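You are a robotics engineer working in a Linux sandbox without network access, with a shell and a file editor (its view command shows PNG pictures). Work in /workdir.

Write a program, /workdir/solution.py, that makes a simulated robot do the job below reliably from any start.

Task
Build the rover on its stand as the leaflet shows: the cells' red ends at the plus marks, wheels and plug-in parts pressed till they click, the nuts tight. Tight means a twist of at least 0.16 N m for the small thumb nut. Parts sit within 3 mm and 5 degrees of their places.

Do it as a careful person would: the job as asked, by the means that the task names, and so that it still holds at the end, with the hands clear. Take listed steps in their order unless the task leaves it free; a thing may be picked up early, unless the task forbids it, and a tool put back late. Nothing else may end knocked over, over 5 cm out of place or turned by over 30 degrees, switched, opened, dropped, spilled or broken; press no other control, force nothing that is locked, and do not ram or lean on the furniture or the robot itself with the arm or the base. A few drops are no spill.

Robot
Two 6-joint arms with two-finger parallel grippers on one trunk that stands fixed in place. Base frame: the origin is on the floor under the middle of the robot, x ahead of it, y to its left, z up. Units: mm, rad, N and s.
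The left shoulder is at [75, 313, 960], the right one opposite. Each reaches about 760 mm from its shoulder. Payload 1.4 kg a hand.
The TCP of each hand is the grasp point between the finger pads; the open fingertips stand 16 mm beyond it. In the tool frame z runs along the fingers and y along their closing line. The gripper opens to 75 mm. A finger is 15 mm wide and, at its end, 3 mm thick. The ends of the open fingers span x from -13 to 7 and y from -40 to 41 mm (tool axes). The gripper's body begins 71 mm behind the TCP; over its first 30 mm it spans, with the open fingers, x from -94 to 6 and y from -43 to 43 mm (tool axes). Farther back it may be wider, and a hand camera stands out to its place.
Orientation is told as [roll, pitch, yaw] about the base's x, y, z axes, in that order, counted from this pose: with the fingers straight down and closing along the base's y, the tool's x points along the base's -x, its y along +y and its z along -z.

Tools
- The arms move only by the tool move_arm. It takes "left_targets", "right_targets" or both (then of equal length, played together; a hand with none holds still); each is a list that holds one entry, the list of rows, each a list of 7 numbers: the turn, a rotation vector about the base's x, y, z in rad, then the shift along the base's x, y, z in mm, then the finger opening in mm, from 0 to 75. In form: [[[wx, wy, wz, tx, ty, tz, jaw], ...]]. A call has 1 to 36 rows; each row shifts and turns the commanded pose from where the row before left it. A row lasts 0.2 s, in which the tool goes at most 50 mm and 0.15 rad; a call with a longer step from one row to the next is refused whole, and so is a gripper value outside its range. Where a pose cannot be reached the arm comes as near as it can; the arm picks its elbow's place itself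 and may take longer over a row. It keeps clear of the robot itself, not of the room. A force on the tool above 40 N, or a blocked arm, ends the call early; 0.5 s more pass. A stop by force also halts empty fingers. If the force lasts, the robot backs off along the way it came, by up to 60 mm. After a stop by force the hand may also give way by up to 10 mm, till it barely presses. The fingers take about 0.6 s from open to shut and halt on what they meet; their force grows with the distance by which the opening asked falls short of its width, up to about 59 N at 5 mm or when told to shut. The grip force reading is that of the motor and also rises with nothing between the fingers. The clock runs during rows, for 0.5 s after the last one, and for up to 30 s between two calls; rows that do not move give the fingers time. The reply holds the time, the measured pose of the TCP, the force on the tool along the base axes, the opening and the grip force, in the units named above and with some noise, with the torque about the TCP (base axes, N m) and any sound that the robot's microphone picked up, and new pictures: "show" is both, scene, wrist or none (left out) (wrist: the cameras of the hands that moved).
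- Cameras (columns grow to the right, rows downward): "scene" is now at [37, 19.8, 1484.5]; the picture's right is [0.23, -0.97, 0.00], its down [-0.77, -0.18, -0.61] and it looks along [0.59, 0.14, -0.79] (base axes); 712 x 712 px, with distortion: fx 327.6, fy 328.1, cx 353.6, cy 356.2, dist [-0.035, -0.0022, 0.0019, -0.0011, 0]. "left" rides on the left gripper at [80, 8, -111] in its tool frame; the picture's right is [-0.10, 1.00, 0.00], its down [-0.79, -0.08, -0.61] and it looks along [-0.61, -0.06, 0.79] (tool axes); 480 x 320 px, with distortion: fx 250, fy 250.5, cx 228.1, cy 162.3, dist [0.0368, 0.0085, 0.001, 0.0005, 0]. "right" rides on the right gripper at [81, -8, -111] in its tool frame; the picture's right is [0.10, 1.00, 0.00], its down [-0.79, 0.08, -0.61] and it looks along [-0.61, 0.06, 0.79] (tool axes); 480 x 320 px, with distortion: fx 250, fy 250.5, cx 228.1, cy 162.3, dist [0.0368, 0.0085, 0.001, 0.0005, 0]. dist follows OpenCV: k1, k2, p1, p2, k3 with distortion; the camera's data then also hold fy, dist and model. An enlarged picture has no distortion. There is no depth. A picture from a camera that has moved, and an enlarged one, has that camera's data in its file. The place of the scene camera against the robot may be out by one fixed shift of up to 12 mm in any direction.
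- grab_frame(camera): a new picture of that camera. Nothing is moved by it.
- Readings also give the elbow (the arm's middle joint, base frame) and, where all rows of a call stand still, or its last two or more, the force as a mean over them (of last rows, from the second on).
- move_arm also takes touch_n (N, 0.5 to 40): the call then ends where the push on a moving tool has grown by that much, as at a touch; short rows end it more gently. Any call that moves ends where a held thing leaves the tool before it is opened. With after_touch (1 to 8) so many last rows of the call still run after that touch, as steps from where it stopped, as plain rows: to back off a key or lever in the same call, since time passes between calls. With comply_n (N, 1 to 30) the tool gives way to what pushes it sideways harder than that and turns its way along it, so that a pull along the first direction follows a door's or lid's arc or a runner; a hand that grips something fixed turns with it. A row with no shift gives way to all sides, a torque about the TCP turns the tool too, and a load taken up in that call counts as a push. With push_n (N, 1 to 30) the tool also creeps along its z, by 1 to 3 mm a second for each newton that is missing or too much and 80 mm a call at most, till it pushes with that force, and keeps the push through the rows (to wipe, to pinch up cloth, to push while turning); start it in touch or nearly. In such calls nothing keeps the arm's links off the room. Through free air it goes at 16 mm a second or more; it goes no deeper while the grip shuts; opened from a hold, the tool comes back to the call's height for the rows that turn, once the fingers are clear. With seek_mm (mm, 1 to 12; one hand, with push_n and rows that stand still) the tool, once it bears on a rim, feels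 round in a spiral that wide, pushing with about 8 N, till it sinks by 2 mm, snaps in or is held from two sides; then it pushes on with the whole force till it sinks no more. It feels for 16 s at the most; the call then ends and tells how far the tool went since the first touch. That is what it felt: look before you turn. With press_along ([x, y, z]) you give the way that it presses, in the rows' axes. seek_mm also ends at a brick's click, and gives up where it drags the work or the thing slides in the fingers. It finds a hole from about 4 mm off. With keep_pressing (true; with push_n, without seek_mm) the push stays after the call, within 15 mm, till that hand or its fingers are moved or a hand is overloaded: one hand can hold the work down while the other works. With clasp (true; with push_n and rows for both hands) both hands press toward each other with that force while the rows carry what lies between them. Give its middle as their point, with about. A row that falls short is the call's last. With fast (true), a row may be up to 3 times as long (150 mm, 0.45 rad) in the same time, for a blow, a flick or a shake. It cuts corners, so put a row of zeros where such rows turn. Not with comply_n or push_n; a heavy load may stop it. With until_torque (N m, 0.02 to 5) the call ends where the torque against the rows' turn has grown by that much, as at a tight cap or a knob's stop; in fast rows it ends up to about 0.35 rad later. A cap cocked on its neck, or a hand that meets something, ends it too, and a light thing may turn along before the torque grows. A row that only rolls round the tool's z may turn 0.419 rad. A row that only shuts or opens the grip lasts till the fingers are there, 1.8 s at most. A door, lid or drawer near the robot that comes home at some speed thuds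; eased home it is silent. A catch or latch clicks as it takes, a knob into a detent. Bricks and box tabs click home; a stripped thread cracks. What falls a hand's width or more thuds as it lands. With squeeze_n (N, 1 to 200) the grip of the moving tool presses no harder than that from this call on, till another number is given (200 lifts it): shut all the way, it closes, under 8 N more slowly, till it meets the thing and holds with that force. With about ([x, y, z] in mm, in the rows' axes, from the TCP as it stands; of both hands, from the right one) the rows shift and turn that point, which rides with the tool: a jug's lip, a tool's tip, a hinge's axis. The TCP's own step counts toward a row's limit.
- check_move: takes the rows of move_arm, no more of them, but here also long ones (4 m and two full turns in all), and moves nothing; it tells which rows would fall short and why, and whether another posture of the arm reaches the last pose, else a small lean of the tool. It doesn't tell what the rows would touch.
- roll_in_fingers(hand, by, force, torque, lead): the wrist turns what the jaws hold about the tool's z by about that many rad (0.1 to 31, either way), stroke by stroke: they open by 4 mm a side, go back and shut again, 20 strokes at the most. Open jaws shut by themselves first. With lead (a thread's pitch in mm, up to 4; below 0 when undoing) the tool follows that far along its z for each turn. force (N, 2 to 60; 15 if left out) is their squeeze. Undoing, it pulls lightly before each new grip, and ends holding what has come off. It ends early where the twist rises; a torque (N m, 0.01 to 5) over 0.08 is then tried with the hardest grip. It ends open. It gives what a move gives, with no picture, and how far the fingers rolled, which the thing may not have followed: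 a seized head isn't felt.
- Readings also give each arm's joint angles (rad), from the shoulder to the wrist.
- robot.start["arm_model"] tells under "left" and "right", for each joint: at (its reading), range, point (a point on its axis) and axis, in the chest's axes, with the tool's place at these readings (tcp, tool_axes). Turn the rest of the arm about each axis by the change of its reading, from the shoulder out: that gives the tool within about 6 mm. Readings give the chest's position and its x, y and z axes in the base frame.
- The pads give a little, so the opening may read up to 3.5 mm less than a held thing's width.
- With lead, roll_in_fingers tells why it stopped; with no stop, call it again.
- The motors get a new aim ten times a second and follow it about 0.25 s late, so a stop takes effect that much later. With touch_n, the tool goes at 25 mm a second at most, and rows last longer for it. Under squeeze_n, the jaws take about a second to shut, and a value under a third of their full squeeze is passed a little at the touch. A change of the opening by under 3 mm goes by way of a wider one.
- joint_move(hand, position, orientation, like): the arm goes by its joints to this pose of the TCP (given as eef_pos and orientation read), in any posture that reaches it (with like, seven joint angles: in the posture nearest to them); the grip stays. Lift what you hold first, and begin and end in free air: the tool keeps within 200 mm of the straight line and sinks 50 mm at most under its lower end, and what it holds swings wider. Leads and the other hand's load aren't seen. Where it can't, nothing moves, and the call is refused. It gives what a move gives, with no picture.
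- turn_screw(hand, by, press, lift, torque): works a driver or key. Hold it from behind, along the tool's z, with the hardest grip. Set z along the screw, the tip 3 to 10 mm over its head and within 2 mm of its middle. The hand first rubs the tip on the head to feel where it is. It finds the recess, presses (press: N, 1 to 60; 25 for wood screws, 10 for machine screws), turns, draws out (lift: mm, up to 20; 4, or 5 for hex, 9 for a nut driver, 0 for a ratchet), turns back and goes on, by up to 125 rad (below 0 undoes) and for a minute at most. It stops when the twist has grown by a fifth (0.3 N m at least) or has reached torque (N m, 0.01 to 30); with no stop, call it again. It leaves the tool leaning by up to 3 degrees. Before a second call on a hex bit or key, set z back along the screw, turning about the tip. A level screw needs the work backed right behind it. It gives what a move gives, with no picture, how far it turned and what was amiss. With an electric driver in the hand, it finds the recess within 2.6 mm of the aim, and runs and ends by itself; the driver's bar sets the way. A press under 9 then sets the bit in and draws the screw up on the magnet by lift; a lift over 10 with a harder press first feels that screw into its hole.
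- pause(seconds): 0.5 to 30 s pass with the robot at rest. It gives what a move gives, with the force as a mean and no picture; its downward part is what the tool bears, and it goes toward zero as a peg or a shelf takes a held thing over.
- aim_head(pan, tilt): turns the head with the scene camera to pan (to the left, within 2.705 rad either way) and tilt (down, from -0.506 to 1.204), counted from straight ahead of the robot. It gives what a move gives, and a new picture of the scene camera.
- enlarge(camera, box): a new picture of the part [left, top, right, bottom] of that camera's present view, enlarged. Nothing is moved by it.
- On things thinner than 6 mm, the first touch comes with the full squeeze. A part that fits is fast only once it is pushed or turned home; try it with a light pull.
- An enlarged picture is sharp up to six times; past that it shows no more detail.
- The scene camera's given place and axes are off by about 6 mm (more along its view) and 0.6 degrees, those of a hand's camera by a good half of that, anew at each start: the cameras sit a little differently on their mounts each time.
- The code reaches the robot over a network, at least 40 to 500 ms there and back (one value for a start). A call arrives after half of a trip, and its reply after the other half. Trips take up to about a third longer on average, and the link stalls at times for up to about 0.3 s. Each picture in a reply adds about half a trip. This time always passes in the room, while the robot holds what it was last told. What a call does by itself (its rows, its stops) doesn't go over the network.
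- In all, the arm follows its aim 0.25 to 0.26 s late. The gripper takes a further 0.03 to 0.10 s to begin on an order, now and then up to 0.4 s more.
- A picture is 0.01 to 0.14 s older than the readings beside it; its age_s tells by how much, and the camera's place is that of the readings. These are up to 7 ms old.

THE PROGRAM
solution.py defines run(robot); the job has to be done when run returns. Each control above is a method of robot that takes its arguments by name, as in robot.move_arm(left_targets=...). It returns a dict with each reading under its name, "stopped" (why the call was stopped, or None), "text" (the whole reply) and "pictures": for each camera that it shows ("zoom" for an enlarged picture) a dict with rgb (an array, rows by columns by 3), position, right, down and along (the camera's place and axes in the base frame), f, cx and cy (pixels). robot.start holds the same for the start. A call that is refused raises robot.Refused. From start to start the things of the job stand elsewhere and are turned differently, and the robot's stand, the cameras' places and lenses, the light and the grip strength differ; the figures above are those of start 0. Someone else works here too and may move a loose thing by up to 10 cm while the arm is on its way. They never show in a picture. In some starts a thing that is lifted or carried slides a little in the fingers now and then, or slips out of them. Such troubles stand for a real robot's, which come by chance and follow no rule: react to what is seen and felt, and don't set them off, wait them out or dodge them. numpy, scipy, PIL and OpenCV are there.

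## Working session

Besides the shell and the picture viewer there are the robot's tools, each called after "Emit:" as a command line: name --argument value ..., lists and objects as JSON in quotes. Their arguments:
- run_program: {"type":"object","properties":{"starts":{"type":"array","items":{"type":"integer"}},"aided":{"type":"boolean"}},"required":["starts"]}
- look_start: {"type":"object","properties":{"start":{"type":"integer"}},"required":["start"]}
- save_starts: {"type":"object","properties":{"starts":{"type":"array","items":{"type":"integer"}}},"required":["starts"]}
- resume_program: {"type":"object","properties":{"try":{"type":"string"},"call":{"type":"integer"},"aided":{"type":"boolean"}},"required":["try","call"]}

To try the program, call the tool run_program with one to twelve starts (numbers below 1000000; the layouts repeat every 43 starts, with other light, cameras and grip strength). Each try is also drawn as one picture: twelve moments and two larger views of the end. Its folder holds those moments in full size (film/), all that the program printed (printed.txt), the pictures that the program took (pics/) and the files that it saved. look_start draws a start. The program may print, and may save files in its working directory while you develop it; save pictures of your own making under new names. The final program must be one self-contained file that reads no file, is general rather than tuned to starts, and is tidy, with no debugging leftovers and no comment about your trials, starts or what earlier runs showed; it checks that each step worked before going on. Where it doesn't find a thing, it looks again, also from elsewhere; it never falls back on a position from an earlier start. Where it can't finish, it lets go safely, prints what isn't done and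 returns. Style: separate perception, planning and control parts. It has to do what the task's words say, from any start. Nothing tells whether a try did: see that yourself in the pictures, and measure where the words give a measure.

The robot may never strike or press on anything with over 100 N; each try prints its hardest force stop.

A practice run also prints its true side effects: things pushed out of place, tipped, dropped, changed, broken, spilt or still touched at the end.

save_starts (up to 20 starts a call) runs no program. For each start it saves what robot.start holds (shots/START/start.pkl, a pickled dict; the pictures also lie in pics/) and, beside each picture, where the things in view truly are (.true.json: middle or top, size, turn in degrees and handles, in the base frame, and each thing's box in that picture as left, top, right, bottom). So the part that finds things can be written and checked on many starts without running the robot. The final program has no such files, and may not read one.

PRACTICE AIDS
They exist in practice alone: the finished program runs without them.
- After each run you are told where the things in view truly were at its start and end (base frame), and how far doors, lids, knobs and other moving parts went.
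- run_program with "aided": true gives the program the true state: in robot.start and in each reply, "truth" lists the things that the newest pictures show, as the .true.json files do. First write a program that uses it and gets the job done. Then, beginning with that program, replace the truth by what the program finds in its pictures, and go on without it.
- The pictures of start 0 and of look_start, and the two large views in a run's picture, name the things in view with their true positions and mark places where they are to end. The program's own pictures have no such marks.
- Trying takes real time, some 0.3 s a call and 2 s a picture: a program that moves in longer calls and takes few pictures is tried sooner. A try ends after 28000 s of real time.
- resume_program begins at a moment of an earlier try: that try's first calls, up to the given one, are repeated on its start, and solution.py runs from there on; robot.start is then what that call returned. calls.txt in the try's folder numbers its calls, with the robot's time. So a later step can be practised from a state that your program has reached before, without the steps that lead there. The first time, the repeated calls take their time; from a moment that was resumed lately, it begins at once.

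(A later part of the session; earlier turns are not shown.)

```bash
cd /workdir; cat src/d_bench.py
```

```text
from c_vision import *


# ======================================================================
# Perception: what lies where on the bench
# ======================================================================

class Trouble(Exception):
    """A step did not work."""


class Part(Body):
    """A part of the kit.

    seat is set once it is mounted. A level part rests flat on one surface; a rough one has only been made out from afar.
    """

    def __init__(self, kind, at, level=True, rough=False, merit=0.0):
        super().__init__(kind.shape, at)
        self.kind, self.seat, self.level, self.rough, self.merit = kind, None, level, rough, merit

    @property
    def freedom(self):
        return spread((1, 1, 4), (3, 3, 0.7)) if self.level else spread(6, 3)

    @property
    def middle(self):
        return apply(self.pose, self.kind.middle)


def tint(rgb):
    """Hue and saturation as log ratios, and the log of the brightness."""
    logs = np.log(np.asarray(rgb, np.float32) + 12)
    level = logs.mean(axis=-1)
    return logs - level[..., None], level


@functools.cache
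def resting_turns(kind):
    """The turns in which a part can rest on a level surface, without repeats."""
    hulls = [ConvexHull(s.points) for s in kind.shape.solids]
    weight = np.average([h.points.mean(axis=0) for h in hulls], axis=0, weights=[h.volume for h in hulls])
    points = kind.shape.points - weight
    downs = []
    for down in sorted(ConvexHull(points).equations[:, :3], key=lambda n: 0.01 * n[2] - abs(n[2])):
        level = Rotation.align_vectors([-Z], [down])[0].as_matrix()
        tipped = unit(np.array([(0.16 * np.cos(a), 0.16 * np.sin(a), -1) for a in np.arange(8) * np.pi / 4])) @ level
        if (points @ tipped.T).max(axis=0).min() < (points @ down).max() - 0.05:
            continue
        same = [t @ down for t in kind.twins]
        if not any(length(d - s) < 0.2 if kind.axis is None else abs((d - s) @ kind.axis) < 0.1
                   for d, _ in downs for s in same):
            downs.append((down, level))
    return [level for _, level in downs]


class Bench:
    """The known things, in a frame near the robot's base frame in which the mat is level."""

    def __init__(self, chassis):
        self.chassis = Body(CHASSIS, chassis)
        self.level = chassis[2, 3] - CHASSIS_HEIGHT
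        self.mat = Body(Shape([box(-900, 900, -1200, 1200, -5, 0, MAT, plain=True)]),
                        pose((*chassis[:2, 3], self.level)), weight=0)
        self.plate = Body(PLATE, np.eye(4), weight=0)
        self.trays, self.obstacles, self.parts, self.refuted = [], [], [], []
        self.front = chassis[0, 3] - 110

    def fixtures(self):
        return [self.mat, self.plate, self.chassis] + self.trays

    def bodies(self, without=()):
        return [b for b in self.fixtures() + self.parts if b not in without]

    def loose(self, kind):
        return [p for p in self.parts if p.kind is kind and p.seat is None]

    def mounted(self, seat):
        return next((p for p in self.parts if p.seat is seat), None)

    def lose(self, part):
        self.parts.remove(part)
        if part.rough:
            self.refuted.append(part)

    def lacking(self):
        kinds = [seat.kind for seat in STEPS]
        for part in self.parts:
            kinds.remove(part.kind)
        return kinds

    def floors(self, place, reach):
        """The heights of the surfaces that lie within reach of a place."""
        levels, covered = [], False
        for body in [p for p in self.parts if p.kind is DECK] + [self.chassis] + self.trays:
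            corners = body.shape.solids[0].points
            local = apply(inverse(body.pose), place)[:2]
            outside = np.max([corners.min(axis=0)[:2] - local, local - corners.max(axis=0)[:2]])
            if outside < reach and not covered:
                levels.append(body.pose[2, 3] + corners[:, 2].max())
            covered |= outside < -reach
        return levels + [self.level] * (not covered)

    def top_view(self, view, camera, height, half=(300, 700), cell=2.0):
        """The picture laid flat on a level plane round the chassis, and the place of each of its cells."""
        x, y = np.meshgrid(np.arange(-half[0], half[0], cell), np.arange(-half[1], half[1], cell), indexing="ij")
        places = np.stack([x + self.chassis.pose[0, 3], y + self.chassis.pose[1, 3], np.full(x.shape, height)], axis=-1)
        pixels = view.pixels(apply(inverse(camera), places))
        return view.colours(pixels, 1.2) * view.holds(pixels)[..., None], places


class Survey:
    """Finds the chassis, the trays, the nested parts and the big obstacles with the head's camera."""

    AIMS = [(0, 1.0), (0, 0.75), (0.6, 0.9), (-0.6, 0.9), (0, 1.2)]
    AREA = np.array([(x, y, z) for x in (-230, 230) for y in (-480, 510) for z in (-35, 10)])
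    TILE = 142

    def __init__(self, robot):
        self.robot = robot
        self.wide = self.camera = None

    def enlarged(self, points):
        """A sharp view of the region round some points."""
        pixels = np.clip(self.wide.pixels(apply(inverse(self.camera), points)), 0, self.wide.size)
        low, high = pixels.min(axis=0), pixels.max(axis=0)
        counts = np.maximum(np.ceil((high - low) / (self.TILE - 8)), 1).astype(int)
        pictures = []
        for tile in np.ndindex(*counts):
            middle = low + (high - low) * (np.array(tile) + 0.5) / counts
            corner = np.clip(middle - self.TILE / 2, 0, self.wide.size - self.TILE).astype(int)
            reply = self.robot.enlarge(camera="scene", box=[*corner.tolist(), *(corner + self.TILE).tolist()])
            pictures.append(reply["pictures"]["zoom"])
        return View.joined(pictures, self.wide)

    def whole(self, bench):
        return self.enlarged(self.AREA + bench.chassis.pose[:3, 3])

    def run(self):
        """Returns the bench and the view in which it was found."""
        for pan, tilt in self.AIMS:
            self.wide = View(self.robot.aim_head(pan=pan, tilt=tilt)["pictures"]["scene"])
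            for guess in self.red_plates():
                self.camera = self.wide.reported
                view = self.enlarged(self.AREA + guess)
                bench = self.find_chassis(view, guess)
                if bench:
                    self.find_trays(view, bench)
                    self.find_obstacles(bench)
                    return bench, view
        raise Trouble("the chassis is nowhere to be seen")

    def again(self, bench):
        """A new view of the bench, from which the loose parts that have gone are struck off."""
        view = self.whole(bench)
        self.camera = Fit([view], self.camera, spread(0.1, 1), bench.fixtures()).refine((6, 3, 2)).camera
        bench.parts = [p for p in bench.parts if p.seat or still_there(view, self.camera, bench, p).support > 0.3]
        return view

    def red_plates(self):
        """The places of the largest red patches, taken to be as large as the chassis."""
        r, g, b = np.moveaxis(self.wide.image.astype(float), 2, 0)
        red = ((r > 2.3 * g) & (r > 2.0 * b) & (g < 1.5 * b) & (r > 50)).astype(np.uint8)
        patches = [cv2.convexHull(c) for c in cv2.findContours(red, cv2.RETR_EXTERNAL, cv2.CHAIN_APPROX_SIMPLE)[0]]
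        plate = ConvexHull(CHASSIS.solids[0].points[:, :2]).volume
        for patch in sorted(patches, key=cv2.contourArea, reverse=True)[:2]:
            rays = self.wide.rays(patch[:, 0]) @ self.wide.reported[:3, :3].T
            if cv2.contourArea(patch) > 500 and rays[:, 2].max() < -0.2:
                flat = rays / -rays[:, 2:]
                drop = np.sqrt(plate / ConvexHull(flat[:, :2]).volume)
                yield self.wide.reported[:3, 3] + drop * (flat.min(axis=0) + flat.max(axis=0)) / 2

    def find_chassis(self, view, guess):
        for yaw in np.radians([0, 10, -10, 20, -20]):
            bench = Bench(pose(guess, rot_z(yaw)))
            chassis = Body(CHASSIS, bench.chassis.pose, spread((0, 0, 6), 30))
            fit = Fit([view], self.wide.reported, spread((0.6, 0.6, 0), 0), [chassis, bench.mat])
            fit.slide(40, chassis).refine((24, 16, 12, 6, 3, 2))
            if chassis.support > 0.5:
                self.camera = fit.camera
                return Bench(chassis.pose)
        return None

    def find_trays(self, view, bench):
        colours, places = bench.top_view(view, self.camera, bench.level + BOARD_HEIGHT)
        wooden = (np.linalg.norm(tint(colours)[0] - tint(WOOD)[0], axis=2) < 0.25) & (colours[..., 0] > 45)
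        wooden = np.float32(wooden & (places[..., 0] > PLATE_FRONT + 25))
        cell, across = places[1, 0, 0] - places[0, 0, 0], places[..., 1] - bench.chassis.pose[1, 3]
        for tray in TRAYS:
            x0, x1, y0, y1 = tray.bounds
            size = np.array([y1 - y0, x1 - x0]) / cell
            inner, outer = (cv2.boxFilter(wooden, -1, tuple((size + rim).astype(int)), normalize=False,
                                          borderType=cv2.BORDER_CONSTANT) for rim in (0, 16))
            score = (2 * inner - outer) * (np.abs(across * tray.side - 230) < 150)
            middle = places[np.unravel_index(score.argmax(), score.shape)]
            tries = []
            for yaw in heading(bench.chassis.pose) + np.radians([0, 3, -3, 7, -7]):
                at = pose(middle, rot_z(yaw)) @ pose((-(x0 + x1) / 2, -(y0 + y1) / 2, 0))
                board = Body(tray.shape, at, spread((0, 0, 4), (10, 10, 0)))
                nested = [Body(kind.shape, at @ nest, leader=board) for kind, nest in tray.nests]
                fit = Fit([view], self.camera, spread(0.1, 1.5), [board, *nested, *bench.fixtures()])
                fit.slide(20, board).refine((16, 12, 6, 3, 2))
                tries.append((np.median([b.support for b in [board] + nested]), board.pose, fit.camera))
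                if tries[-1][0] > 0.6:
                    break
            support, at, camera = max(tries, key=lambda t: t[0])
            if support > 0.35:
                self.camera = camera
                bench.trays.append(Body(tray.shape, at))
                bench.parts += [Part(kind, at @ nest) for kind, nest in tray.nests]
        fits = [still_there(view, self.camera, bench, p) for p in bench.parts]
        bench.parts = [Part(p.kind, fit.pose) for p, fit in zip(bench.parts, fits) if fit.support > 0.45]

    def find_obstacles(self, bench):
        """Wall off the leaflet behind the chassis and the orange cloth beside the trays."""
        colours, places = bench.top_view(self.wide, self.camera, bench.level, (450, 900))
        if bench.trays:
            wood = np.vstack([apply(b.pose, b.shape.solids[0].points[4:] * 0.8) for b in bench.trays])
            colours = colours * WOOD / np.median(self.wide.colours(self.wide.pixels(apply(inverse(self.camera), wood))[None], 1.2)[0], axis=0)
        hue, level = tint(colours)
        x0, y0 = bench.chassis.pose[:2, 3]
        green = (np.linalg.norm(hue - tint(MAT)[0], axis=2) < 0.2) & (np.abs(places[..., 1] - y0) < 400)
        bench.front = np.min(places[green.sum(axis=1) > 50, 0, 0], initial=bench.front)
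        pale = (np.linalg.norm(hue, axis=2) < 0.17) & (level > tint(WOOD)[1] - 0.3)
        for tray in bench.trays:
            corners, local = tray.shape.solids[0].points[:, :2], apply(inverse(tray.pose), places)[..., :2]
            pale &= np.any((local < corners.min(axis=0) - 25) | (local > corners.max(axis=0) + 25), axis=2)
        pale = cv2.morphologyEx(np.uint8(pale & (places[..., 0] > x0 + 110)), cv2.MORPH_OPEN, np.ones((5, 21)))
        solids = []
        for y in np.arange(y0 - 360, y0 + 360, 30):
            strip = places[(pale > 0) & (np.abs(places[..., 1] - y - 15) < 15)]
            if len(strip):
                solids.append(box(strip[:, 0].min() - 5, x0 + 600, y, y + 30, bench.level, bench.level + 300, WHITE))
        cloth = np.uint8(np.linalg.norm(hue - tint(ORANGE)[0], axis=2) < 0.3)
        cloth = cv2.morphologyEx(cloth, cv2.MORPH_OPEN, np.ones((17, 17)))
        for patch in cv2.findContours(cloth, cv2.RETR_EXTERNAL, cv2.CHAIN_APPROX_SIMPLE)[0]:
            corners = cv2.approxPolyDP(cv2.convexHull(patch), 2, True)[:, 0]
            solids.append(prism(places[corners[:, 1], corners[:, 0], :2], bench.level, bench.level + 55, ORANGE))
        bench.obstacles = [Body(Shape([s]), np.eye(4), weight=0) for s in solids]


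def still_there(view, camera, bench, part):
    """A part fitted where it was last seen."""
    body = Body(part.shape, part.pose, spread((0.5, 0.5, 3), (2, 2, 0.2)))
    Fit([view], camera, None, [body] + hiding(bench.bodies([part]), part.middle, 150)).refine((6, 3, 2))
    return body


def hiding(bodies, place, reach):
    """Copies of the bodies near a place that only hide things."""
    return [Body(b.shape, b.pose, riding=b.riding, weight=0) for b in bodies
            if b.riding or not isinstance(b, Part) or length(b.middle - place) < reach + b.kind.radius]


def resemblance(hue, level, colour, darker=0.3):
    """From 0 to 1: how like a colour each pixel is; shade may make it darker."""
    wanted_hue, wanted_level = tint(colour)
    off_hue = np.sum((hue - wanted_hue) ** 2, axis=-1) / (0.13 + 0.17 * np.linalg.norm(wanted_hue, axis=-1)) ** 2
    off_level = np.maximum(np.maximum(level - wanted_level - 0.3, wanted_level - darker - level), 0) / 0.25
    return np.exp(-(off_hue + off_level ** 2) / 2)


class Search:
    """Looks in one view for parts that lie anywhere on the bench, whichever way up."""

    def __init__(self, view, camera, bench, hand=()):
        self.view, self.camera, self.bench, self.hand = view, camera, bench, list(hand)
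        self.shrink = max(1.0, view.f / (camera[2, 3] - bench.level) * 0.8)
        small = cv2.resize(view.image, None, fx=1 / self.shrink, fy=1 / self.shrink, interpolation=cv2.INTER_AREA)
        self.size = np.array(small.shape[1::-1])
        expected, known = self.painted()
        small = small / self.light(small, expected, known)
        self.hue, self.level = tint(small)
        green = np.linalg.norm(self.hue - tint(MAT)[0], axis=2) < 0.25
        mat = resemblance(self.hue, self.level, np.median(small[green], axis=0) if green.sum() > 2000 else MAT, 0.8)
        wood = resemblance(self.hue, self.level, WOOD, 0.8) ** 2
        on_mat = cv2.morphologyEx(np.uint8(mat > 0.6), cv2.MORPH_OPEN, np.ones((7, 7))) | np.all(expected == WOOD, axis=2)
        inside = np.zeros(known.shape, np.uint8)
        if on_mat.any():
            cv2.fillConvexPoly(inside, cv2.convexHull(cv2.findNonZero(on_mat)), 1)
        things = resemblance(self.hue, self.level, expected, 0.8) * np.any(expected != MAT, axis=2) * np.any(expected != WOOD, axis=2)
        self.explained = np.max([mat, wood, cv2.dilate(np.float32(things), np.ones((3, 3))), known, 1 - inside], axis=0)

    def painted(self):
        """A rough picture of the known things, and the pixels of which nothing can be expected."""
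        expected, known = np.full((*self.size[::-1], 3), MAT, np.uint8), np.zeros(self.size[::-1], np.uint8)
        for body in self.bench.bodies([self.bench.mat]) + self.bench.obstacles + self.hand:
            for solid in body.shape.solids:
                points = apply(body.seen_from(self.camera), solid.points)
                if points[:, 2].min() > 5:
                    outline = cv2.convexHull(np.int32(np.round(self.view.pixels(points) / self.shrink)))
                    if solid.shiny or not body.weight or isinstance(body, Part):
                        cv2.fillConvexPoly(known, outline, 1)
                    elif not solid.plain:
                        cv2.fillConvexPoly(expected, outline, solid.colour)
        return expected, cv2.dilate(known, np.ones((5, 5)))

    @staticmethod
    def light(small, expected, known):
        """The picture's brightness and cast, from the trays or else the mat."""
        for colour in (WOOD, MAT):
            seen = small[np.all(expected == colour, axis=2) & (known == 0)]
            seen = seen[np.linalg.norm(tint(seen)[0] - tint(colour)[0], axis=1) < 0.35]
            if len(seen) > 2000:
                return np.maximum(np.median(seen, axis=0) / colour, 0.2).astype(np.float32)
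        return np.ones(3, np.float32)

    def ray(self, cell):
        return self.camera[:3, :3] @ self.view.rays((np.asarray(cell) + 0.5) * self.shrink - 0.5)

    def met(self, cell, height):
        """Where the ray through a cell of the small picture reaches a height."""
        ray = self.ray(cell)
        return self.camera[:3, 3] + ray * (height - self.camera[2, 3]) / min(ray[2], -0.05)

    def cell_of(self, points):
        return (self.view.pixels(apply(inverse(self.camera), points)) + 0.5) / self.shrink - 0.5

    def spots(self, kind):
        """Cells at which the part's colour shows and no known thing accounts for it."""
        odd = np.float32(np.maximum(resemblance(self.hue, self.level, kind.mark, 0.6) - self.explained, 0))
        odd = cv2.morphologyEx(odd, cv2.MORPH_OPEN, np.ones((2, 2)))
        scale = self.view.f / length(self.met(self.size / 2, self.bench.level) - self.camera[:3, 3]) / self.shrink
        size = max(0.3 * kind.radius * scale, 2)
        score = cv2.GaussianBlur(odd, (0, 0), size) - cv2.GaussianBlur(odd, (0, 0), 3 * size)
        for _ in range(8):
            cell = np.unravel_index(score.argmax(), score.shape)[::-1]
            if score[cell[::-1]] < 0.03:
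                return
            yield cell
            cv2.circle(score, tuple(map(int, cell)), int(3 * size), 0, -1)

    def evidence(self, kind, at, reach):
        """How much better a part explains the colours than what is known: in all, for each cell, and at which shift."""
        corners = self.cell_of(apply(at, kind.shape.points))
        low, high = np.floor(corners.min(axis=0)).astype(int), np.ceil(corners.max(axis=0)).astype(int) + 1
        if np.any(high - low > self.size) or np.any(high < 0) or np.any(low > self.size):
            return 0.0, 0.0, np.zeros(2)
        cells = np.stack(np.meshgrid(np.arange(low[0], high[0]), np.arange(low[1], high[1])), axis=-1)
        faces = first_faces(self.view, inverse(self.camera) @ at, kind.shape, (cells.reshape(-1, 2) + 0.5) * self.shrink - 0.5)
        mirrors_floor = kind.shape.shiny & (kind.shape.planes[:, :3] @ at[2, :3] < 0.3)
        solids = np.where((faces < 0) | mirrors_floor[faces], -1, kind.shape.owner[faces]).reshape(cells.shape[:2])
        rows, columns = (np.clip(np.arange(a - reach, b + reach), 0, n - 1) for a, b, n in zip(low[::-1], high[::-1], self.size[::-1]))
        window = np.ix_(rows, columns)
        hue, level, explained = self.hue[window], self.level[window], self.explained[window]
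        total = np.zeros((2 * reach + 1,) * 2, np.float32)
        for k in np.unique(solids[solids >= 0]):
            gain = resemblance(hue, level, kind.shape.solids[k].colour, 0.6) - explained
            total += cv2.matchTemplate(np.float32(gain), np.float32(solids == k), cv2.TM_CCORR)
        best = np.unravel_index(total.argmax(), total.shape)
        return total[best], total[best] / max((solids >= 0).sum(), 1), np.array(best[::-1]) - reach

    def guesses(self, kind, cell):
        """Resting poses at a spot, the likeliest first."""
        floor = self.bench.floors(self.met(cell, self.bench.level + 15), 0)[0]
        rated = []
        for rest in resting_turns(kind):
            heights = (kind.shape.points - kind.middle) @ rest[2]
            middle = self.met(cell, floor + 0.8 * np.ptp(heights))
            middle[2] = floor - heights.min()
            reach = int((0.5 * kind.radius + 2) * self.view.f / length(middle - self.camera[:3, 3]) / self.shrink)
            upright = kind.axis is not None and abs(rest[2] @ kind.axis) > 0.99
            turned = []
            for yaw in [0] if upright else np.radians(np.arange(0, 360, 15)):
                axes = rot_z(yaw) @ rest
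                total, each, shift = self.evidence(kind, pose(middle - axes @ kind.middle, axes), reach)
                at = pose(self.met(self.cell_of(middle) + shift, middle[2]) - axes @ kind.middle, axes)
                turned.append((each * max(total, 0) ** 0.5, at))
            rated += [t for k, t in enumerate(turned) if t[0] >= max(turned[k - 1][0], turned[(k + 1) % len(turned)][0])]
        rated.sort(key=lambda r: -r[0])
        return [at for score, at in rated[:8] if score > max(0.4 * rated[0][0], 1.5)]

    def settled(self, kind, at):
        """The guess fitted as lying level on each surface near it, and as leaning if things are near."""
        eye, middle = self.camera[:3, 3], apply(at, kind.middle)
        bottom = apply(at, kind.shape.points)[:, 2].min()
        others = hiding(self.bench.bodies(), middle, 60) + self.hand
        floors = self.bench.floors(middle, kind.radius)
        crowded = len(floors) > 1 or floors[0] > self.bench.level + 1
        for floor, level in itertools.product(floors, (True, False)):
            if not level and not (len(floors) > 1 or crowded and self.hand):
                continue
            start = shifted(at, (middle - eye) * (floor - bottom) / (middle - eye)[2])
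            body = Body(kind.shape, start, spread((1.5, 1.5, 10), (4, 4, 0.5)) if level else spread(10, (4, 4, 2)))
            Fit([self.view], self.camera, None, [body] + others).refine((8, 4, 3, 2))
            total, each, _ = self.evidence(kind, body.pose, 0)
            gap = abs(apply(body.pose, kind.shape.points)[:, 2].min() - floor)
            if not level and gap < 4.5 and length(body.pose[2, :3] - at[2, :3]) < 0.05:
                continue
            borne = min(abs(floor - f) for f in self.bench.floors(apply(body.pose, kind.middle), 2)) < 1
            upright = (-0.25 * (not self.hand) if kind is SPACER else 0.15) * (body.pose[2, 2] > 0.9)
            merit = body.support * body.count / (body.count + 10) + each + upright - 0.03 * gap
            yield total, Part(kind, body.pose, level, True, merit - (0.06 if not level else 0 if borne else 0.3))

    def candidates(self, kind, wanted=lambda place: True):
        """The ways in which the best spot can be read as a part of this kind, the likeliest first."""
        found = [[]]
        for cell in self.spots(kind):
            if wanted(self.met(cell, self.bench.level + 15)):
                fits = [f for at in self.guesses(kind, cell) for f in self.settled(kind, at)]
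                found.append([p for total, p in sorted(fits, key=lambda f: -f[1].merit * max(f[0], 0) ** 0.1) if p.merit > 0.8])
                if found[-1] and found[-1][0].merit > 1.35:
                    break
        return max(found, key=lambda parts: parts[0].merit if parts else 0)

    def complete(self):
        """Look for every part that the bench lacks; the big ones first, as they hide the small ones."""
        for kind in sorted(self.bench.lacking(), key=lambda k: (k is SPACER, -k.radius)):
            refuted = [p.middle for p in self.bench.refuted if p.kind is kind]
            for part in self.candidates(kind, lambda place: sum(length(place - r) < 20 for r in refuted) < 2)[:1]:
                self.bench.parts.append(part)
                outline = cv2.convexHull(np.int32(np.round(self.cell_of(apply(part.pose, kind.shape.points)))))
                cv2.fillConvexPoly(self.explained, outline, 1)
                cv2.polylines(self.explained, [outline], True, 1, 3)
                note("found", kind.name, part.middle, part.pose[2, 2], part.level, part.merit)
```

```bash
cd /workdir; cat src/head.txt src/a_geometry.py src/b_models.py
```

```text
"""Builds the line-following rover on its stand, step by step as the leaflet shows.

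Perception fits the edges of the kit's known shapes to the pictures of the head's and the hands' cameras, and learns from
the same fits where each hand truly is. Planning picks the hand, the grasp and the way for each part from a map of the
bench. Control plays these moves and checks each one by sight, feel or sound before it goes on.
"""
import contextlib
import copy
import functools
import itertools
import re

import cv2
import numpy as np
from scipy.spatial import ConvexHull
from scipy.spatial.transform import Rotation


# ======================================================================
# Geometry: rigid poses and bodies made of convex solids (mm, rad)
# ======================================================================

def unit(v):
    v = np.asarray(v, float)
    return v / np.maximum(np.linalg.norm(v, axis=-1, keepdims=True), 1e-12)


def turn(vector):
    return Rotation.from_rotvec(np.array(vector, float)).as_matrix()


def turn_of(matrix):
    return Rotation.from_matrix(np.array(matrix[:3, :3])).as_rotvec()


def rot_x(a):
    c, s = np.cos(a), np.sin(a)
    return np.array([[1, 0, 0], [0, c, -s], [0, s, c]])


def rot_y(a):
    c, s = np.cos(a), np.sin(a)
    return np.array([[c, 0, s], [0, 1, 0], [-s, 0, c]])


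def rot_z(a):
    c, s = np.cos(a), np.sin(a)
    return np.array([[c, -s, 0], [s, c, 0], [0, 0, 1]])


def pose(place=(0, 0, 0), axes=None):
    T = np.eye(4)
    T[:3, 3] = place
    if axes is not None:
        T[:3, :3] = axes
    return T


def inverse(T):
    return pose(-T[:3, :3].T @ T[:3, 3], T[:3, :3].T)


def apply(T, points):
    return np.asarray(points, float) @ T[:3, :3].T + T[:3, 3]


def nudged(T, step):
    """T turned about its own origin by step[:3] and shifted by step[3:], in the parent's axes."""
    return pose(T[:3, 3] + step[3:], turn(step[:3]) @ T[:3, :3])


def shifted(T, shift):
    return pose(T[:3, 3] + shift, T[:3, :3])


def difference(A, B):
    """The step that nudges pose B into pose A."""
    return np.r_[turn_of(A[:3, :3] @ B[:3, :3].T), A[:3, 3] - B[:3, 3]]


def heading(T):
    return np.arctan2(T[1, 0] - T[0, 1], T[0, 0] + T[1, 1])


def length(v):
    return float(np.linalg.norm(v))


class Solid:
    """The convex hull of some points. A plain solid hides things but offers no edges of its own."""

    def __init__(self, points, colour, plain=False, shiny=False):
        self.points = np.asarray(points, float)
        self.colour, self.plain, self.shiny = colour, plain, shiny

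    def at(self, place=(0, 0, 0), axes=None):
        return Solid(apply(pose(place, axes), self.points), self.colour, self.plain, self.shiny)


def prism(outline, z0, z1, colour, **kind):
    return Solid([(x, y, z) for z in (z0, z1) for x, y in outline], colour, **kind)


def box(x0, x1, y0, y1, z0, z1, colour, **kind):
    return prism([(x0, y0), (x1, y0), (x1, y1), (x0, y1)], z0, z1, colour, **kind)


def lathe(profile, colour, sides=24, **kind):
    """A solid of revolution about z from (radius, z) pairs."""
    a = np.arange(sides) * 2 * np.pi / sides
    mean = 2 / (1 + np.cos(np.pi / sides))
    return Solid(np.vstack([np.c_[r * mean * np.cos(a), r * mean * np.sin(a), np.full(sides, z)]
                            for r, z in profile]), colour, **kind)


def cylinder(r, z0, z1, colour, sides=24, **kind):
    return lathe([(r, z0), (r, z1)], colour, sides, **kind)


def rounded(corners, radius, steps=5):
    """An anticlockwise outline with its corners rounded."""
    corners, points = np.asarray(corners, float), []
    for i, c in enumerate(corners):
        a, b = unit(c - corners[i - 1]), unit(corners[(i + 1) % len(corners)] - c)
        bend = np.arccos(a @ b)
        middle = c + unit(b - a) * radius / np.cos(bend / 2)
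        angles = np.arctan2(-a[0], a[1]) + np.linspace(0, bend, steps)
        points += list(middle + radius * np.c_[np.cos(angles), np.sin(angles)])
    return points


class Shape:
    """Solids compiled into flat arrays of corners, faces and edges."""

    def __init__(self, solids):
        self.solids = solids
        planes, edges, sides, owner, self.face_ranges, self.point_ranges = [], [], [], [], [], []
        n_points = n_faces = 0
        for k, solid in enumerate(solids):
            hull = ConvexHull(solid.points)
            _, first, face = np.unique(np.round(hull.equations, 5) + 0.0, axis=0,
                                       return_index=True, return_inverse=True)
            face = face.ravel()
            for corner in range(3):
                other = face[hull.neighbors[:, corner]]
                keep = (face < other) & (not solid.plain)
                edges.append(np.delete(hull.simplices, corner, axis=1)[keep] + n_points)
                sides.append(np.c_[face, other][keep] + n_faces)
            planes.append(hull.equations[first])
            owner += [k] * len(first)
            self.face_ranges.append((n_faces, n_faces + len(first)))
            self.point_ranges.append((n_points, n_points + len(solid.points)))
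            n_points += len(solid.points)
            n_faces += len(first)
        self.points = np.vstack([s.points for s in solids])
        self.planes, self.edges, self.sides = np.vstack(planes), np.vstack(edges), np.vstack(sides)
        self.owner = np.array(owner)
        self.colours = np.array([s.colour or (np.nan,) * 3 for s in solids], float)[self.owner]
        self.shiny = np.array([s.shiny for s in solids])[self.owner]
        normals = self.planes[:, :3]
        self.sharp = np.sum(normals[self.sides[:, 0]] * normals[self.sides[:, 1]], axis=1) < 0.6
from a_geometry import *


# ======================================================================
# The kit and the hand: shapes, colours, ways to hold each part, and the leaflet's steps
# ======================================================================

RED, BLACK, WHITE, HOLE = (180, 62, 56), (60, 60, 59), (232, 230, 222), (32, 20, 18)
MAT, WOOD, STEEL, BRASS = (48, 84, 64), (160, 137, 101), (160, 158, 150), (180, 132, 38)
TEAL, PURPLE, GREEN, BLUE = (42, 150, 142), (109, 59, 159), (50, 130, 66), (52, 84, 165)
ORANGE, YELLOW, NYLON, PLUG = (225, 119, 42), (235, 185, 32), (204, 201, 191), (38, 38, 38)

X, Y, Z = np.eye(3)
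ALONG_Y, HALF_TURN = rot_x(-np.pi / 2), rot_z(np.pi)

CHASSIS_HEIGHT, BOARD_HEIGHT = 35.4, 10.0
POSTS = [(70, 0), (-16, 50), (-16, -50)]
POST_HEIGHT, DECK_LEVEL, DECK_THICKNESS = 39.5, 28.0, 5.0


def both_sides(solids):
    return solids + [Solid(s.points * [1, -1, 1], s.colour, s.plain, s.shiny) for s in solids]


def placed(solids, place=(0, 0, 0), axes=None):
    return [s.at(place, axes) for s in solids]


def keyed(half_x, half_y, cut):
    """A rectangle with the corner cut off that keys a plug."""
    return [(half_x, -half_y), (half_x, half_y), (cut - half_x, half_y), (-half_x, half_y - cut), (-half_x, -half_y)]


def chassis_solids():
    """The chassis on its stand; z is 0 on the plate, and the rover's nose points along -x."""
    plate = rounded([(94, -66), (94, 66), (-52, 66), (-102, 48), (-102, -48), (-52, -66)], 8)
    solids = [prism(plate, -5, 0, RED), box(-100, 98.5, -54, 54, -CHASSIS_HEIGHT, 8.6 - CHASSIS_HEIGHT, (50, 45, 45)),
              cylinder(10.2, 0, 0.05, HOLE).at((-65, 0, 0)), prism(keyed(4.25, 18.25, 3.3), 0, 0.05, HOLE).at((-90, 0, 0))]
    for x in (-80, 80):
        solids += both_sides(placed([cylinder(3.5, 0, 0.05, (70, 30, 28), 16),
                                     cylinder(2, 0, 0.1, STEEL, 8, plain=True, shiny=True)], (x, 40, 0)))
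    for x, y in POSTS:
        solids += placed([cylinder(2.85, 0, 30.2, (150, 45, 40), 12),
                          lathe([(2.85, 30.2), (2.85, 37.8), (2, POST_HEIGHT)], STEEL, 12, shiny=True)], (x, y, 0))
    cell_bay = [box(-9, 9, -32.2, 32.2, 0, 0.1, BLACK)] + both_sides(
        [box(-7.7, 7.7, 33.4, 36.3, 0, 13.8, BLACK), box(9.6, 12.2, 22.2, 27.7, 0, 9, BLACK),
         box(-12.2, -9.6, 22.2, 27.7, 0, 9, BLACK)])
    plus = [box(-4.7, 4.7, -1.1, 1.1, 0, 0.1, WHITE), box(-1.1, 1.1, -4.7, 4.7, 0, 0.1, WHITE)]
    solids += placed(cell_bay, (-32, 0, 0)) + placed(cell_bay, (3, 0, 0))
    solids += placed(plus, (-35, -44, 0)) + placed(plus, (8, -44, 0))
    motor_bay = [box(-12.4, 12.4, 9.4, 62, 0, 0.1, BLACK), box(-12.5, 12.5, 6.7, 9.4, 0, 10.8, BLACK)]
    for s in (1, -1):
        motor_bay += [box(13.2 * s, 15.7 * s, 12.2, 21.7, 0, 10.6, BLACK), box(13.2 * s, 15.7 * s, 50.3, 62.4, 0, 10.6, BLACK),
                      box(6 * s, 15.6 * s, 62.6, 65.1, 0, 10.7, BLACK)]
    return solids + placed(both_sides(motor_bay), (39, 0, 0))


class Kind:
    """A type of part.

    pinches: (point between the pads, closing direction, width, cost) for each way to hold it.
    bites: (how far beyond the TCP that point lies, cost).
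    axis: the axis about which it is round, if any. twins: further turns that map it onto itself.
    mark: the colour by which it is spotted. depth: how far it slides from first contact till it is home.
    push: the force in N with which it is first pressed, if it has to click.
    """

    def __init__(self, name, solids, pinches, mark, depth, push=0, axis=None, twins=(), bites=((11, 0), (13.5, 0.9))):
        self.name, self.shape, self.pinches, self.mark, self.bites = name, Shape(solids), pinches, mark, bites
        self.depth, self.push, self.axis, self.twins = depth, push, axis, [np.eye(3), *twins]
        self.middle = (self.shape.points.min(axis=0) + self.shape.points.max(axis=0)) / 2
        self.radius = np.linalg.norm(self.shape.points - self.middle, axis=1).max()


def upright_pinches(x, heights, closing, width, cost=0.0):
    """Pinches one over the other: the higher, the less sure."""
    return [((x, 0, z), closing, width, cost + 0.25 * k) for k, z in enumerate(heights)]


CELL = Kind(
    "cell", placed([cylinder(8.85, -16.8, 32.5, TEAL), cylinder(8.85, -32.3, -16.8, (195, 54, 46)),
                    cylinder(7.3, 32, 32.6, STEEL, shiny=True)], axes=ALONG_Y),
    [((0, 0, 0), X, 18, 0), ((0, 11, 0), X, 18, 1.2), ((0, -11, 0), X, 18, 1.2), ((0, 0, 0), Y, 65, 2)],
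    TEAL, 13.7, push=16, axis=Y, bites=((11, 0), (13, 0.5)))

MOTOR = Kind(
    "motor", [box(-12.5, 12.5, -22, 0, -12.5, 12.5, (170, 125, 35), shiny=True)] + placed(
        [cylinder(12.4, -51.8, -22, STEEL, shiny=True), cylinder(4.9, 0, 5.6, STEEL, 12, shiny=True),
         cylinder(2.5, 5.6, 16.4, STEEL, 12, shiny=True)], axes=ALONG_Y),
    [((0, -26, 0), X, 25, 0), ((0, -26, 3), X, 25, 0.3)]
    + [((0, -30, 0), rot_y(a) @ X, 25, 0.5) for a in np.radians([-36, -30, -24, -18, -10, 10, 18, 24, 30, 36])],
    BRASS, 11, twins=[rot_y(k * np.pi / 2) for k in (1, 2, 3)], bites=((11, 0), (13.5, 0.5)))

WHEEL = Kind(
    "wheel", placed([lathe([(26, -9), (27.9, -7), (27.9, 7), (26, 9)], (48, 48, 48), 40),
                     cylinder(21, -9.1, 9.1, YELLOW, 32)], axes=ALONG_Y),
    [((0, 0, 0), X, 56, 0), ((0, 3, 0), X, 56, 1), ((0, -3, 0), X, 56, 1), ((0, 0, 20), Y, 18, 2)],
    YELLOW, 11, push=10, axis=Y, twins=[HALF_TURN], bites=((5, 0), (11, 0.5)))

SPACER = Kind(
    "spacer", [cylinder(6.2, -13.95, 13.95, (135, 122, 100), shiny=True), cylinder(6.18, -14, 14, STEEL, shiny=True),
               cylinder(3.3, -14.05, 14.05, (58, 55, 48), 16)],
    upright_pinches(0, (5, 8), X, 12) + [((3, 0, 0), Z, 28, 0.5)], STEEL, POST_HEIGHT, axis=Z, twins=[rot_x(np.pi)],
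    bites=((9, 0), (11.5, 0.1), (14, 0.8)))

NUT = Kind(
    "nut", [cylinder(11.1, -6.5, 6.5, BRASS, shiny=True), cylinder(3.3, -6.55, 6.55, (60, 40, 15), 16)],
    upright_pinches(0, (1.5, 3, 4.5), X, 22.5) + [((4, 0, 0), Z, 13, 2)], BRASS, POST_HEIGHT - DECK_LEVEL - DECK_THICKNESS,
    axis=Z, twins=[rot_x(np.pi)])

DECK = Kind(
    "deck", [prism(rounded([(84, -62), (84, 62), (-44, 62), (-44, -62)], 8), 0, DECK_THICKNESS, NYLON),
             prism(keyed(16.5, 21.6, 7), 5, 15, PLUG).at((20.2, 0, 0)), prism(keyed(8.5, 12.6, 6.4), 5, 15, PLUG).at((-28.7, 0, 0)),
             cylinder(9.45, 5, 15, PLUG).at((62.2, -41, 0))]
    + [cylinder(3.3, -0.05, 5.05, (58, 55, 48), 16).at((x, y, 0)) for x, y in POSTS],
    upright_pinches(20.2, (12.5, 14), Y, 43.2) + upright_pinches(20.2, (12.5, 14), X, 33, 0.1)
    + upright_pinches(-26.5, (12.5, 14), Y, 25.2, 1.5),
    NYLON, POST_HEIGHT - DECK_LEVEL)

LINE_SENSOR = Kind(
    "line sensor", [prism(keyed(4, 18, 3.3), 0, 9.5, PLUG), box(-6.9, 6.9, -22.9, 22.9, 9.5, 20.2, PURPLE)]
    + [box(1.6, 4.9, y - 1.65, y + 1.65, 20.2, 20.3, WHITE) for y in (-16, -8, 0, 8, 16)],
    upright_pinches(0, (16.5, 18), X, 14) + upright_pinches(0, (16.5, 18), Y, 46, 0.2)
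    + [((x, 0, z), Y, 46, 1) for x in (-3.5, 3.5) for z in (12, 17)] + [((0, 0, 12), X, 14, 1)], PURPLE, 9.5, push=14)

CASTER = Kind(
    "caster", [lathe([(4, 0), (6, 2), (7.3, 4.5)], STEEL, 16, plain=True, shiny=True), cylinder(10, 4.5, 14.5, NYLON),
               lathe([(13.4, 14.5), (13.4, 25.5), (12.7, 26.2)], NYLON, 32)],
    upright_pinches(0, (21, 22.5, 24), X, 27) + [((0, 0, 13.1), Z, 26.2, 1.5)], NYLON, 14.5, push=13, axis=Z)

MODULE = Kind(
    "control module", [prism(keyed(13, 18, 4.5), 0, 7.2, PLUG), box(-16.9, 16.9, -21.9, 21.9, 7.2, 16.5, GREEN),
                       box(-3.9, 10, -2.8, 11.1, 16.5, 17.7, BLACK), box(-5.3, 11.6, -4.3, 12.5, 16.5, 16.8, STEEL, shiny=True),
                       box(6.7, 15.6, -15.9, -7.9, 16.5, 19.3, STEEL, shiny=True),
                       box(-3.9, 0.2, -13.9, -9.9, 16.5, 18.4, (195, 54, 46))],
    upright_pinches(0, (13.5, 15), Y, 44) + upright_pinches(0, (13.5, 15), X, 34, 0.1) + [((0, 0, 10), Y, 44, 1)],
    GREEN, 7.2, push=16)

RANGER = Kind(
    "distance sensor", [prism(keyed(5, 10, 3.3), 0, 7.2, PLUG), box(-8.9, 8.9, -12.7, 12.7, 7.2, 14.4, BLUE),
                        box(3.1, 6, -21.8, 21.8, 15, 34.7, BLUE)]
    + both_sides(placed([cylinder(7.9, -7.85, 3.1, STEEL, shiny=True), cylinder(6.25, -7.95, -7.85, PLUG)],
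                        (0, 12.5, 25.4), rot_y(np.pi / 2))),
    upright_pinches(2.5, (23, 27), Y, 43.6) + [((-1, 0, 25.4), Y, 43.6, 1)], BLUE, 7.2, push=16)

BEACON = Kind(
    "beacon", [cylinder(6.5, 0, 7, PLUG), cylinder(10.6, 7, 11.8, PLUG),
               lathe([(10.4, 11.8), (10.4, 23.8), (9.7, 26.4), (7.8, 28.3), (5.2, 29)], ORANGE)],
    upright_pinches(0, (17, 20), X, 21) + [((0, 0, 14.5), Z, 29, 1.5)], ORANGE, 7, push=16, axis=Z)


class Seat:
    """Where a part belongs, in the chassis's frame, and the direction from which it comes."""

    def __init__(self, name, kind, place, axes=None, entry=Z):
        self.name, self.kind, self.pose, self.entry = name, kind, pose(place, axes), entry


ON_DECK = DECK_LEVEL + 7.8
POST_NAMES = ("rear", "left", "right")
STEPS = [
    Seat("rear cell", CELL, (3, 0, 9)), Seat("front cell", CELL, (-32, 0, 9)),
    Seat("line sensor", LINE_SENSOR, (-90, 0, -9.5)), Seat("caster", CASTER, (-65, 0, -14.5)),
    Seat("left motor", MOTOR, (39, 62, 12.5)), Seat("right motor", MOTOR, (39, -62, 12.5), HALF_TURN),
    Seat("left wheel", WHEEL, (39, 76.6, 12.5), entry=Y), Seat("right wheel", WHEEL, (39, -76.6, 12.5), HALF_TURN, -Y),
    *[Seat(name + " spacer", SPACER, (x, y, 14)) for name, (x, y) in zip(POST_NAMES, POSTS)],
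    Seat("deck", DECK, (0, 0, DECK_LEVEL)),
    *[Seat(name + " nut", NUT, (x, y, DECK_LEVEL + DECK_THICKNESS + 6.5)) for name, (x, y) in zip(POST_NAMES, POSTS)],
    Seat("beacon", BEACON, (62.2, -41, ON_DECK)), Seat("distance sensor", RANGER, (-28.7, 0, ON_DECK)),
    Seat("control module", MODULE, (20.2, 0, ON_DECK))]


class Tray:
    """A wooden board with nests for parts; z is 0 on its top. side is +1 left of the chassis."""

    def __init__(self, side, bounds, fittings, nests):
        self.side, self.bounds = side, bounds
        self.nests = [(kind, pose(place, axes)) for kind, place, axes in nests]
        rims = [rim.at((*at[:2, 3], 0), at[:3, :3]) for kind, at in self.nests for rim in NEST_RIMS.get(kind, [])]
        self.shape = Shape([box(*bounds, -BOARD_HEIGHT, 0, WOOD)] + fittings + rims)


def rim(x0, x1, y0, y1, height):
    return box(x0, x1, y0, y1, 0, height, (140, 115, 85), plain=True)


NEST_RIMS = {
    CELL: both_sides([rim(9.5, 15, 22, 28, 6), rim(-15, -9.5, 22, 28, 6)]),
    MOTOR: [rim(s * 13.2, s * 19, y0, y1, 8) for s in (1, -1) for y0, y1 in ((-50, -40), (-12, 3))],
    WHEEL: both_sides([rim(-17, 17, 9.5, 12.5, 8)]) + [rim(s * 20, s * 26, -9, 9, 8) for s in (1, -1)],
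    LINE_SENSOR: [rim(-7.5, 7.5, -21.5, 21.5, 6)], MODULE: [rim(-17, 17, -22, 22, 5)],
    RANGER: [rim(-9, 9, -13, 13, 5)], BEACON: [rim(-7.5, 7.5, -7.5, 7.5, 5)]}

TRAYS = [
    Tray(+1, (-255, 44.3, -60, 179.7),
         placed([cylinder(14.9, 0, 16.7, (175, 152, 113)), cylinder(10.8, 16.7, 16.75, (85, 68, 45))], (-215.2, -5, 0))
         + [cylinder(2.2, 0, 8, STEEL, 8, plain=True, shiny=True).at((0, y, 0)) for y in (0, 60, 120)],
         [(CELL, (-219, 119.6, 9), None), (CELL, (-164, 119.6, 9), None), (LINE_SENSOR, (-155, -5, 0), None),
          (MOTOR, (-85, 31.9, 12.5), None), (WHEEL, (-81.2, 130.1, 28), None)]),
    Tray(-1, (-104.8, 194.6, -144.8, 94.8), [],
         [(NUT, (0, y, 6.5), None) for y in (-60, 0, 60)]
         + [(MODULE, (57, 50, 0), None), (RANGER, (115, 50, 0), None), (BEACON, (167, 50, 0), None),
            (DECK, (91.8, -73.1, 12), None), (MOTOR, (-70, 13.2, 12.5), HALF_TURN), (WHEEL, (-53.8, -95.1, 28), HALF_TURN)])]

CHASSIS = Shape(chassis_solids())

# A finger's cross-sections in the tool frame: z, its span in x, and its span in y beyond half the opening.
FINGER_SECTIONS = np.array([(16, -5, 4.7, 0.3, 2.2), (14.3, -6.1, 6.3, -0.15, 2.45), (-13.35, -32.5, 6.3, 0.9, 7.5),
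                            (-40.6, -57.2, 5.65, 3.2, 19.6), (-53.8, -86, 6.3, 3.3, 24.3), (-68, -88, 6.4, 3.9, 24.3)])
PINCH_POINT = np.array([0, 0, 11.0])
WIDEST_JAW = 75.0


def finger_shape(side):
    rings = [[(x, side * y, z) for x in (x0, x1) for y in (y0, y1)] for z, x0, x1, y0, y1 in FINGER_SECTIONS]
    return Shape([Solid(a + b, (52, 52, 54)) for a, b in zip(rings, rings[1:])])


FINGERS = {side: finger_shape(side) for side in (1, -1)}
PALM = Shape([box(-94, 6, -43, 43, -100, -68, None, plain=True)])

# The plate that carries the robot's arms, in the base frame.
PLATE_FRONT, PLATE_SIDE, PLATE_BOTTOM, PLATE_TOP = 153.0, 438.0, 800.0, 878.0
PLATE = Shape([box(-100, PLATE_FRONT, -PLATE_SIDE, PLATE_SIDE, PLATE_TOP - 60, PLATE_TOP, None, plain=True)])
```

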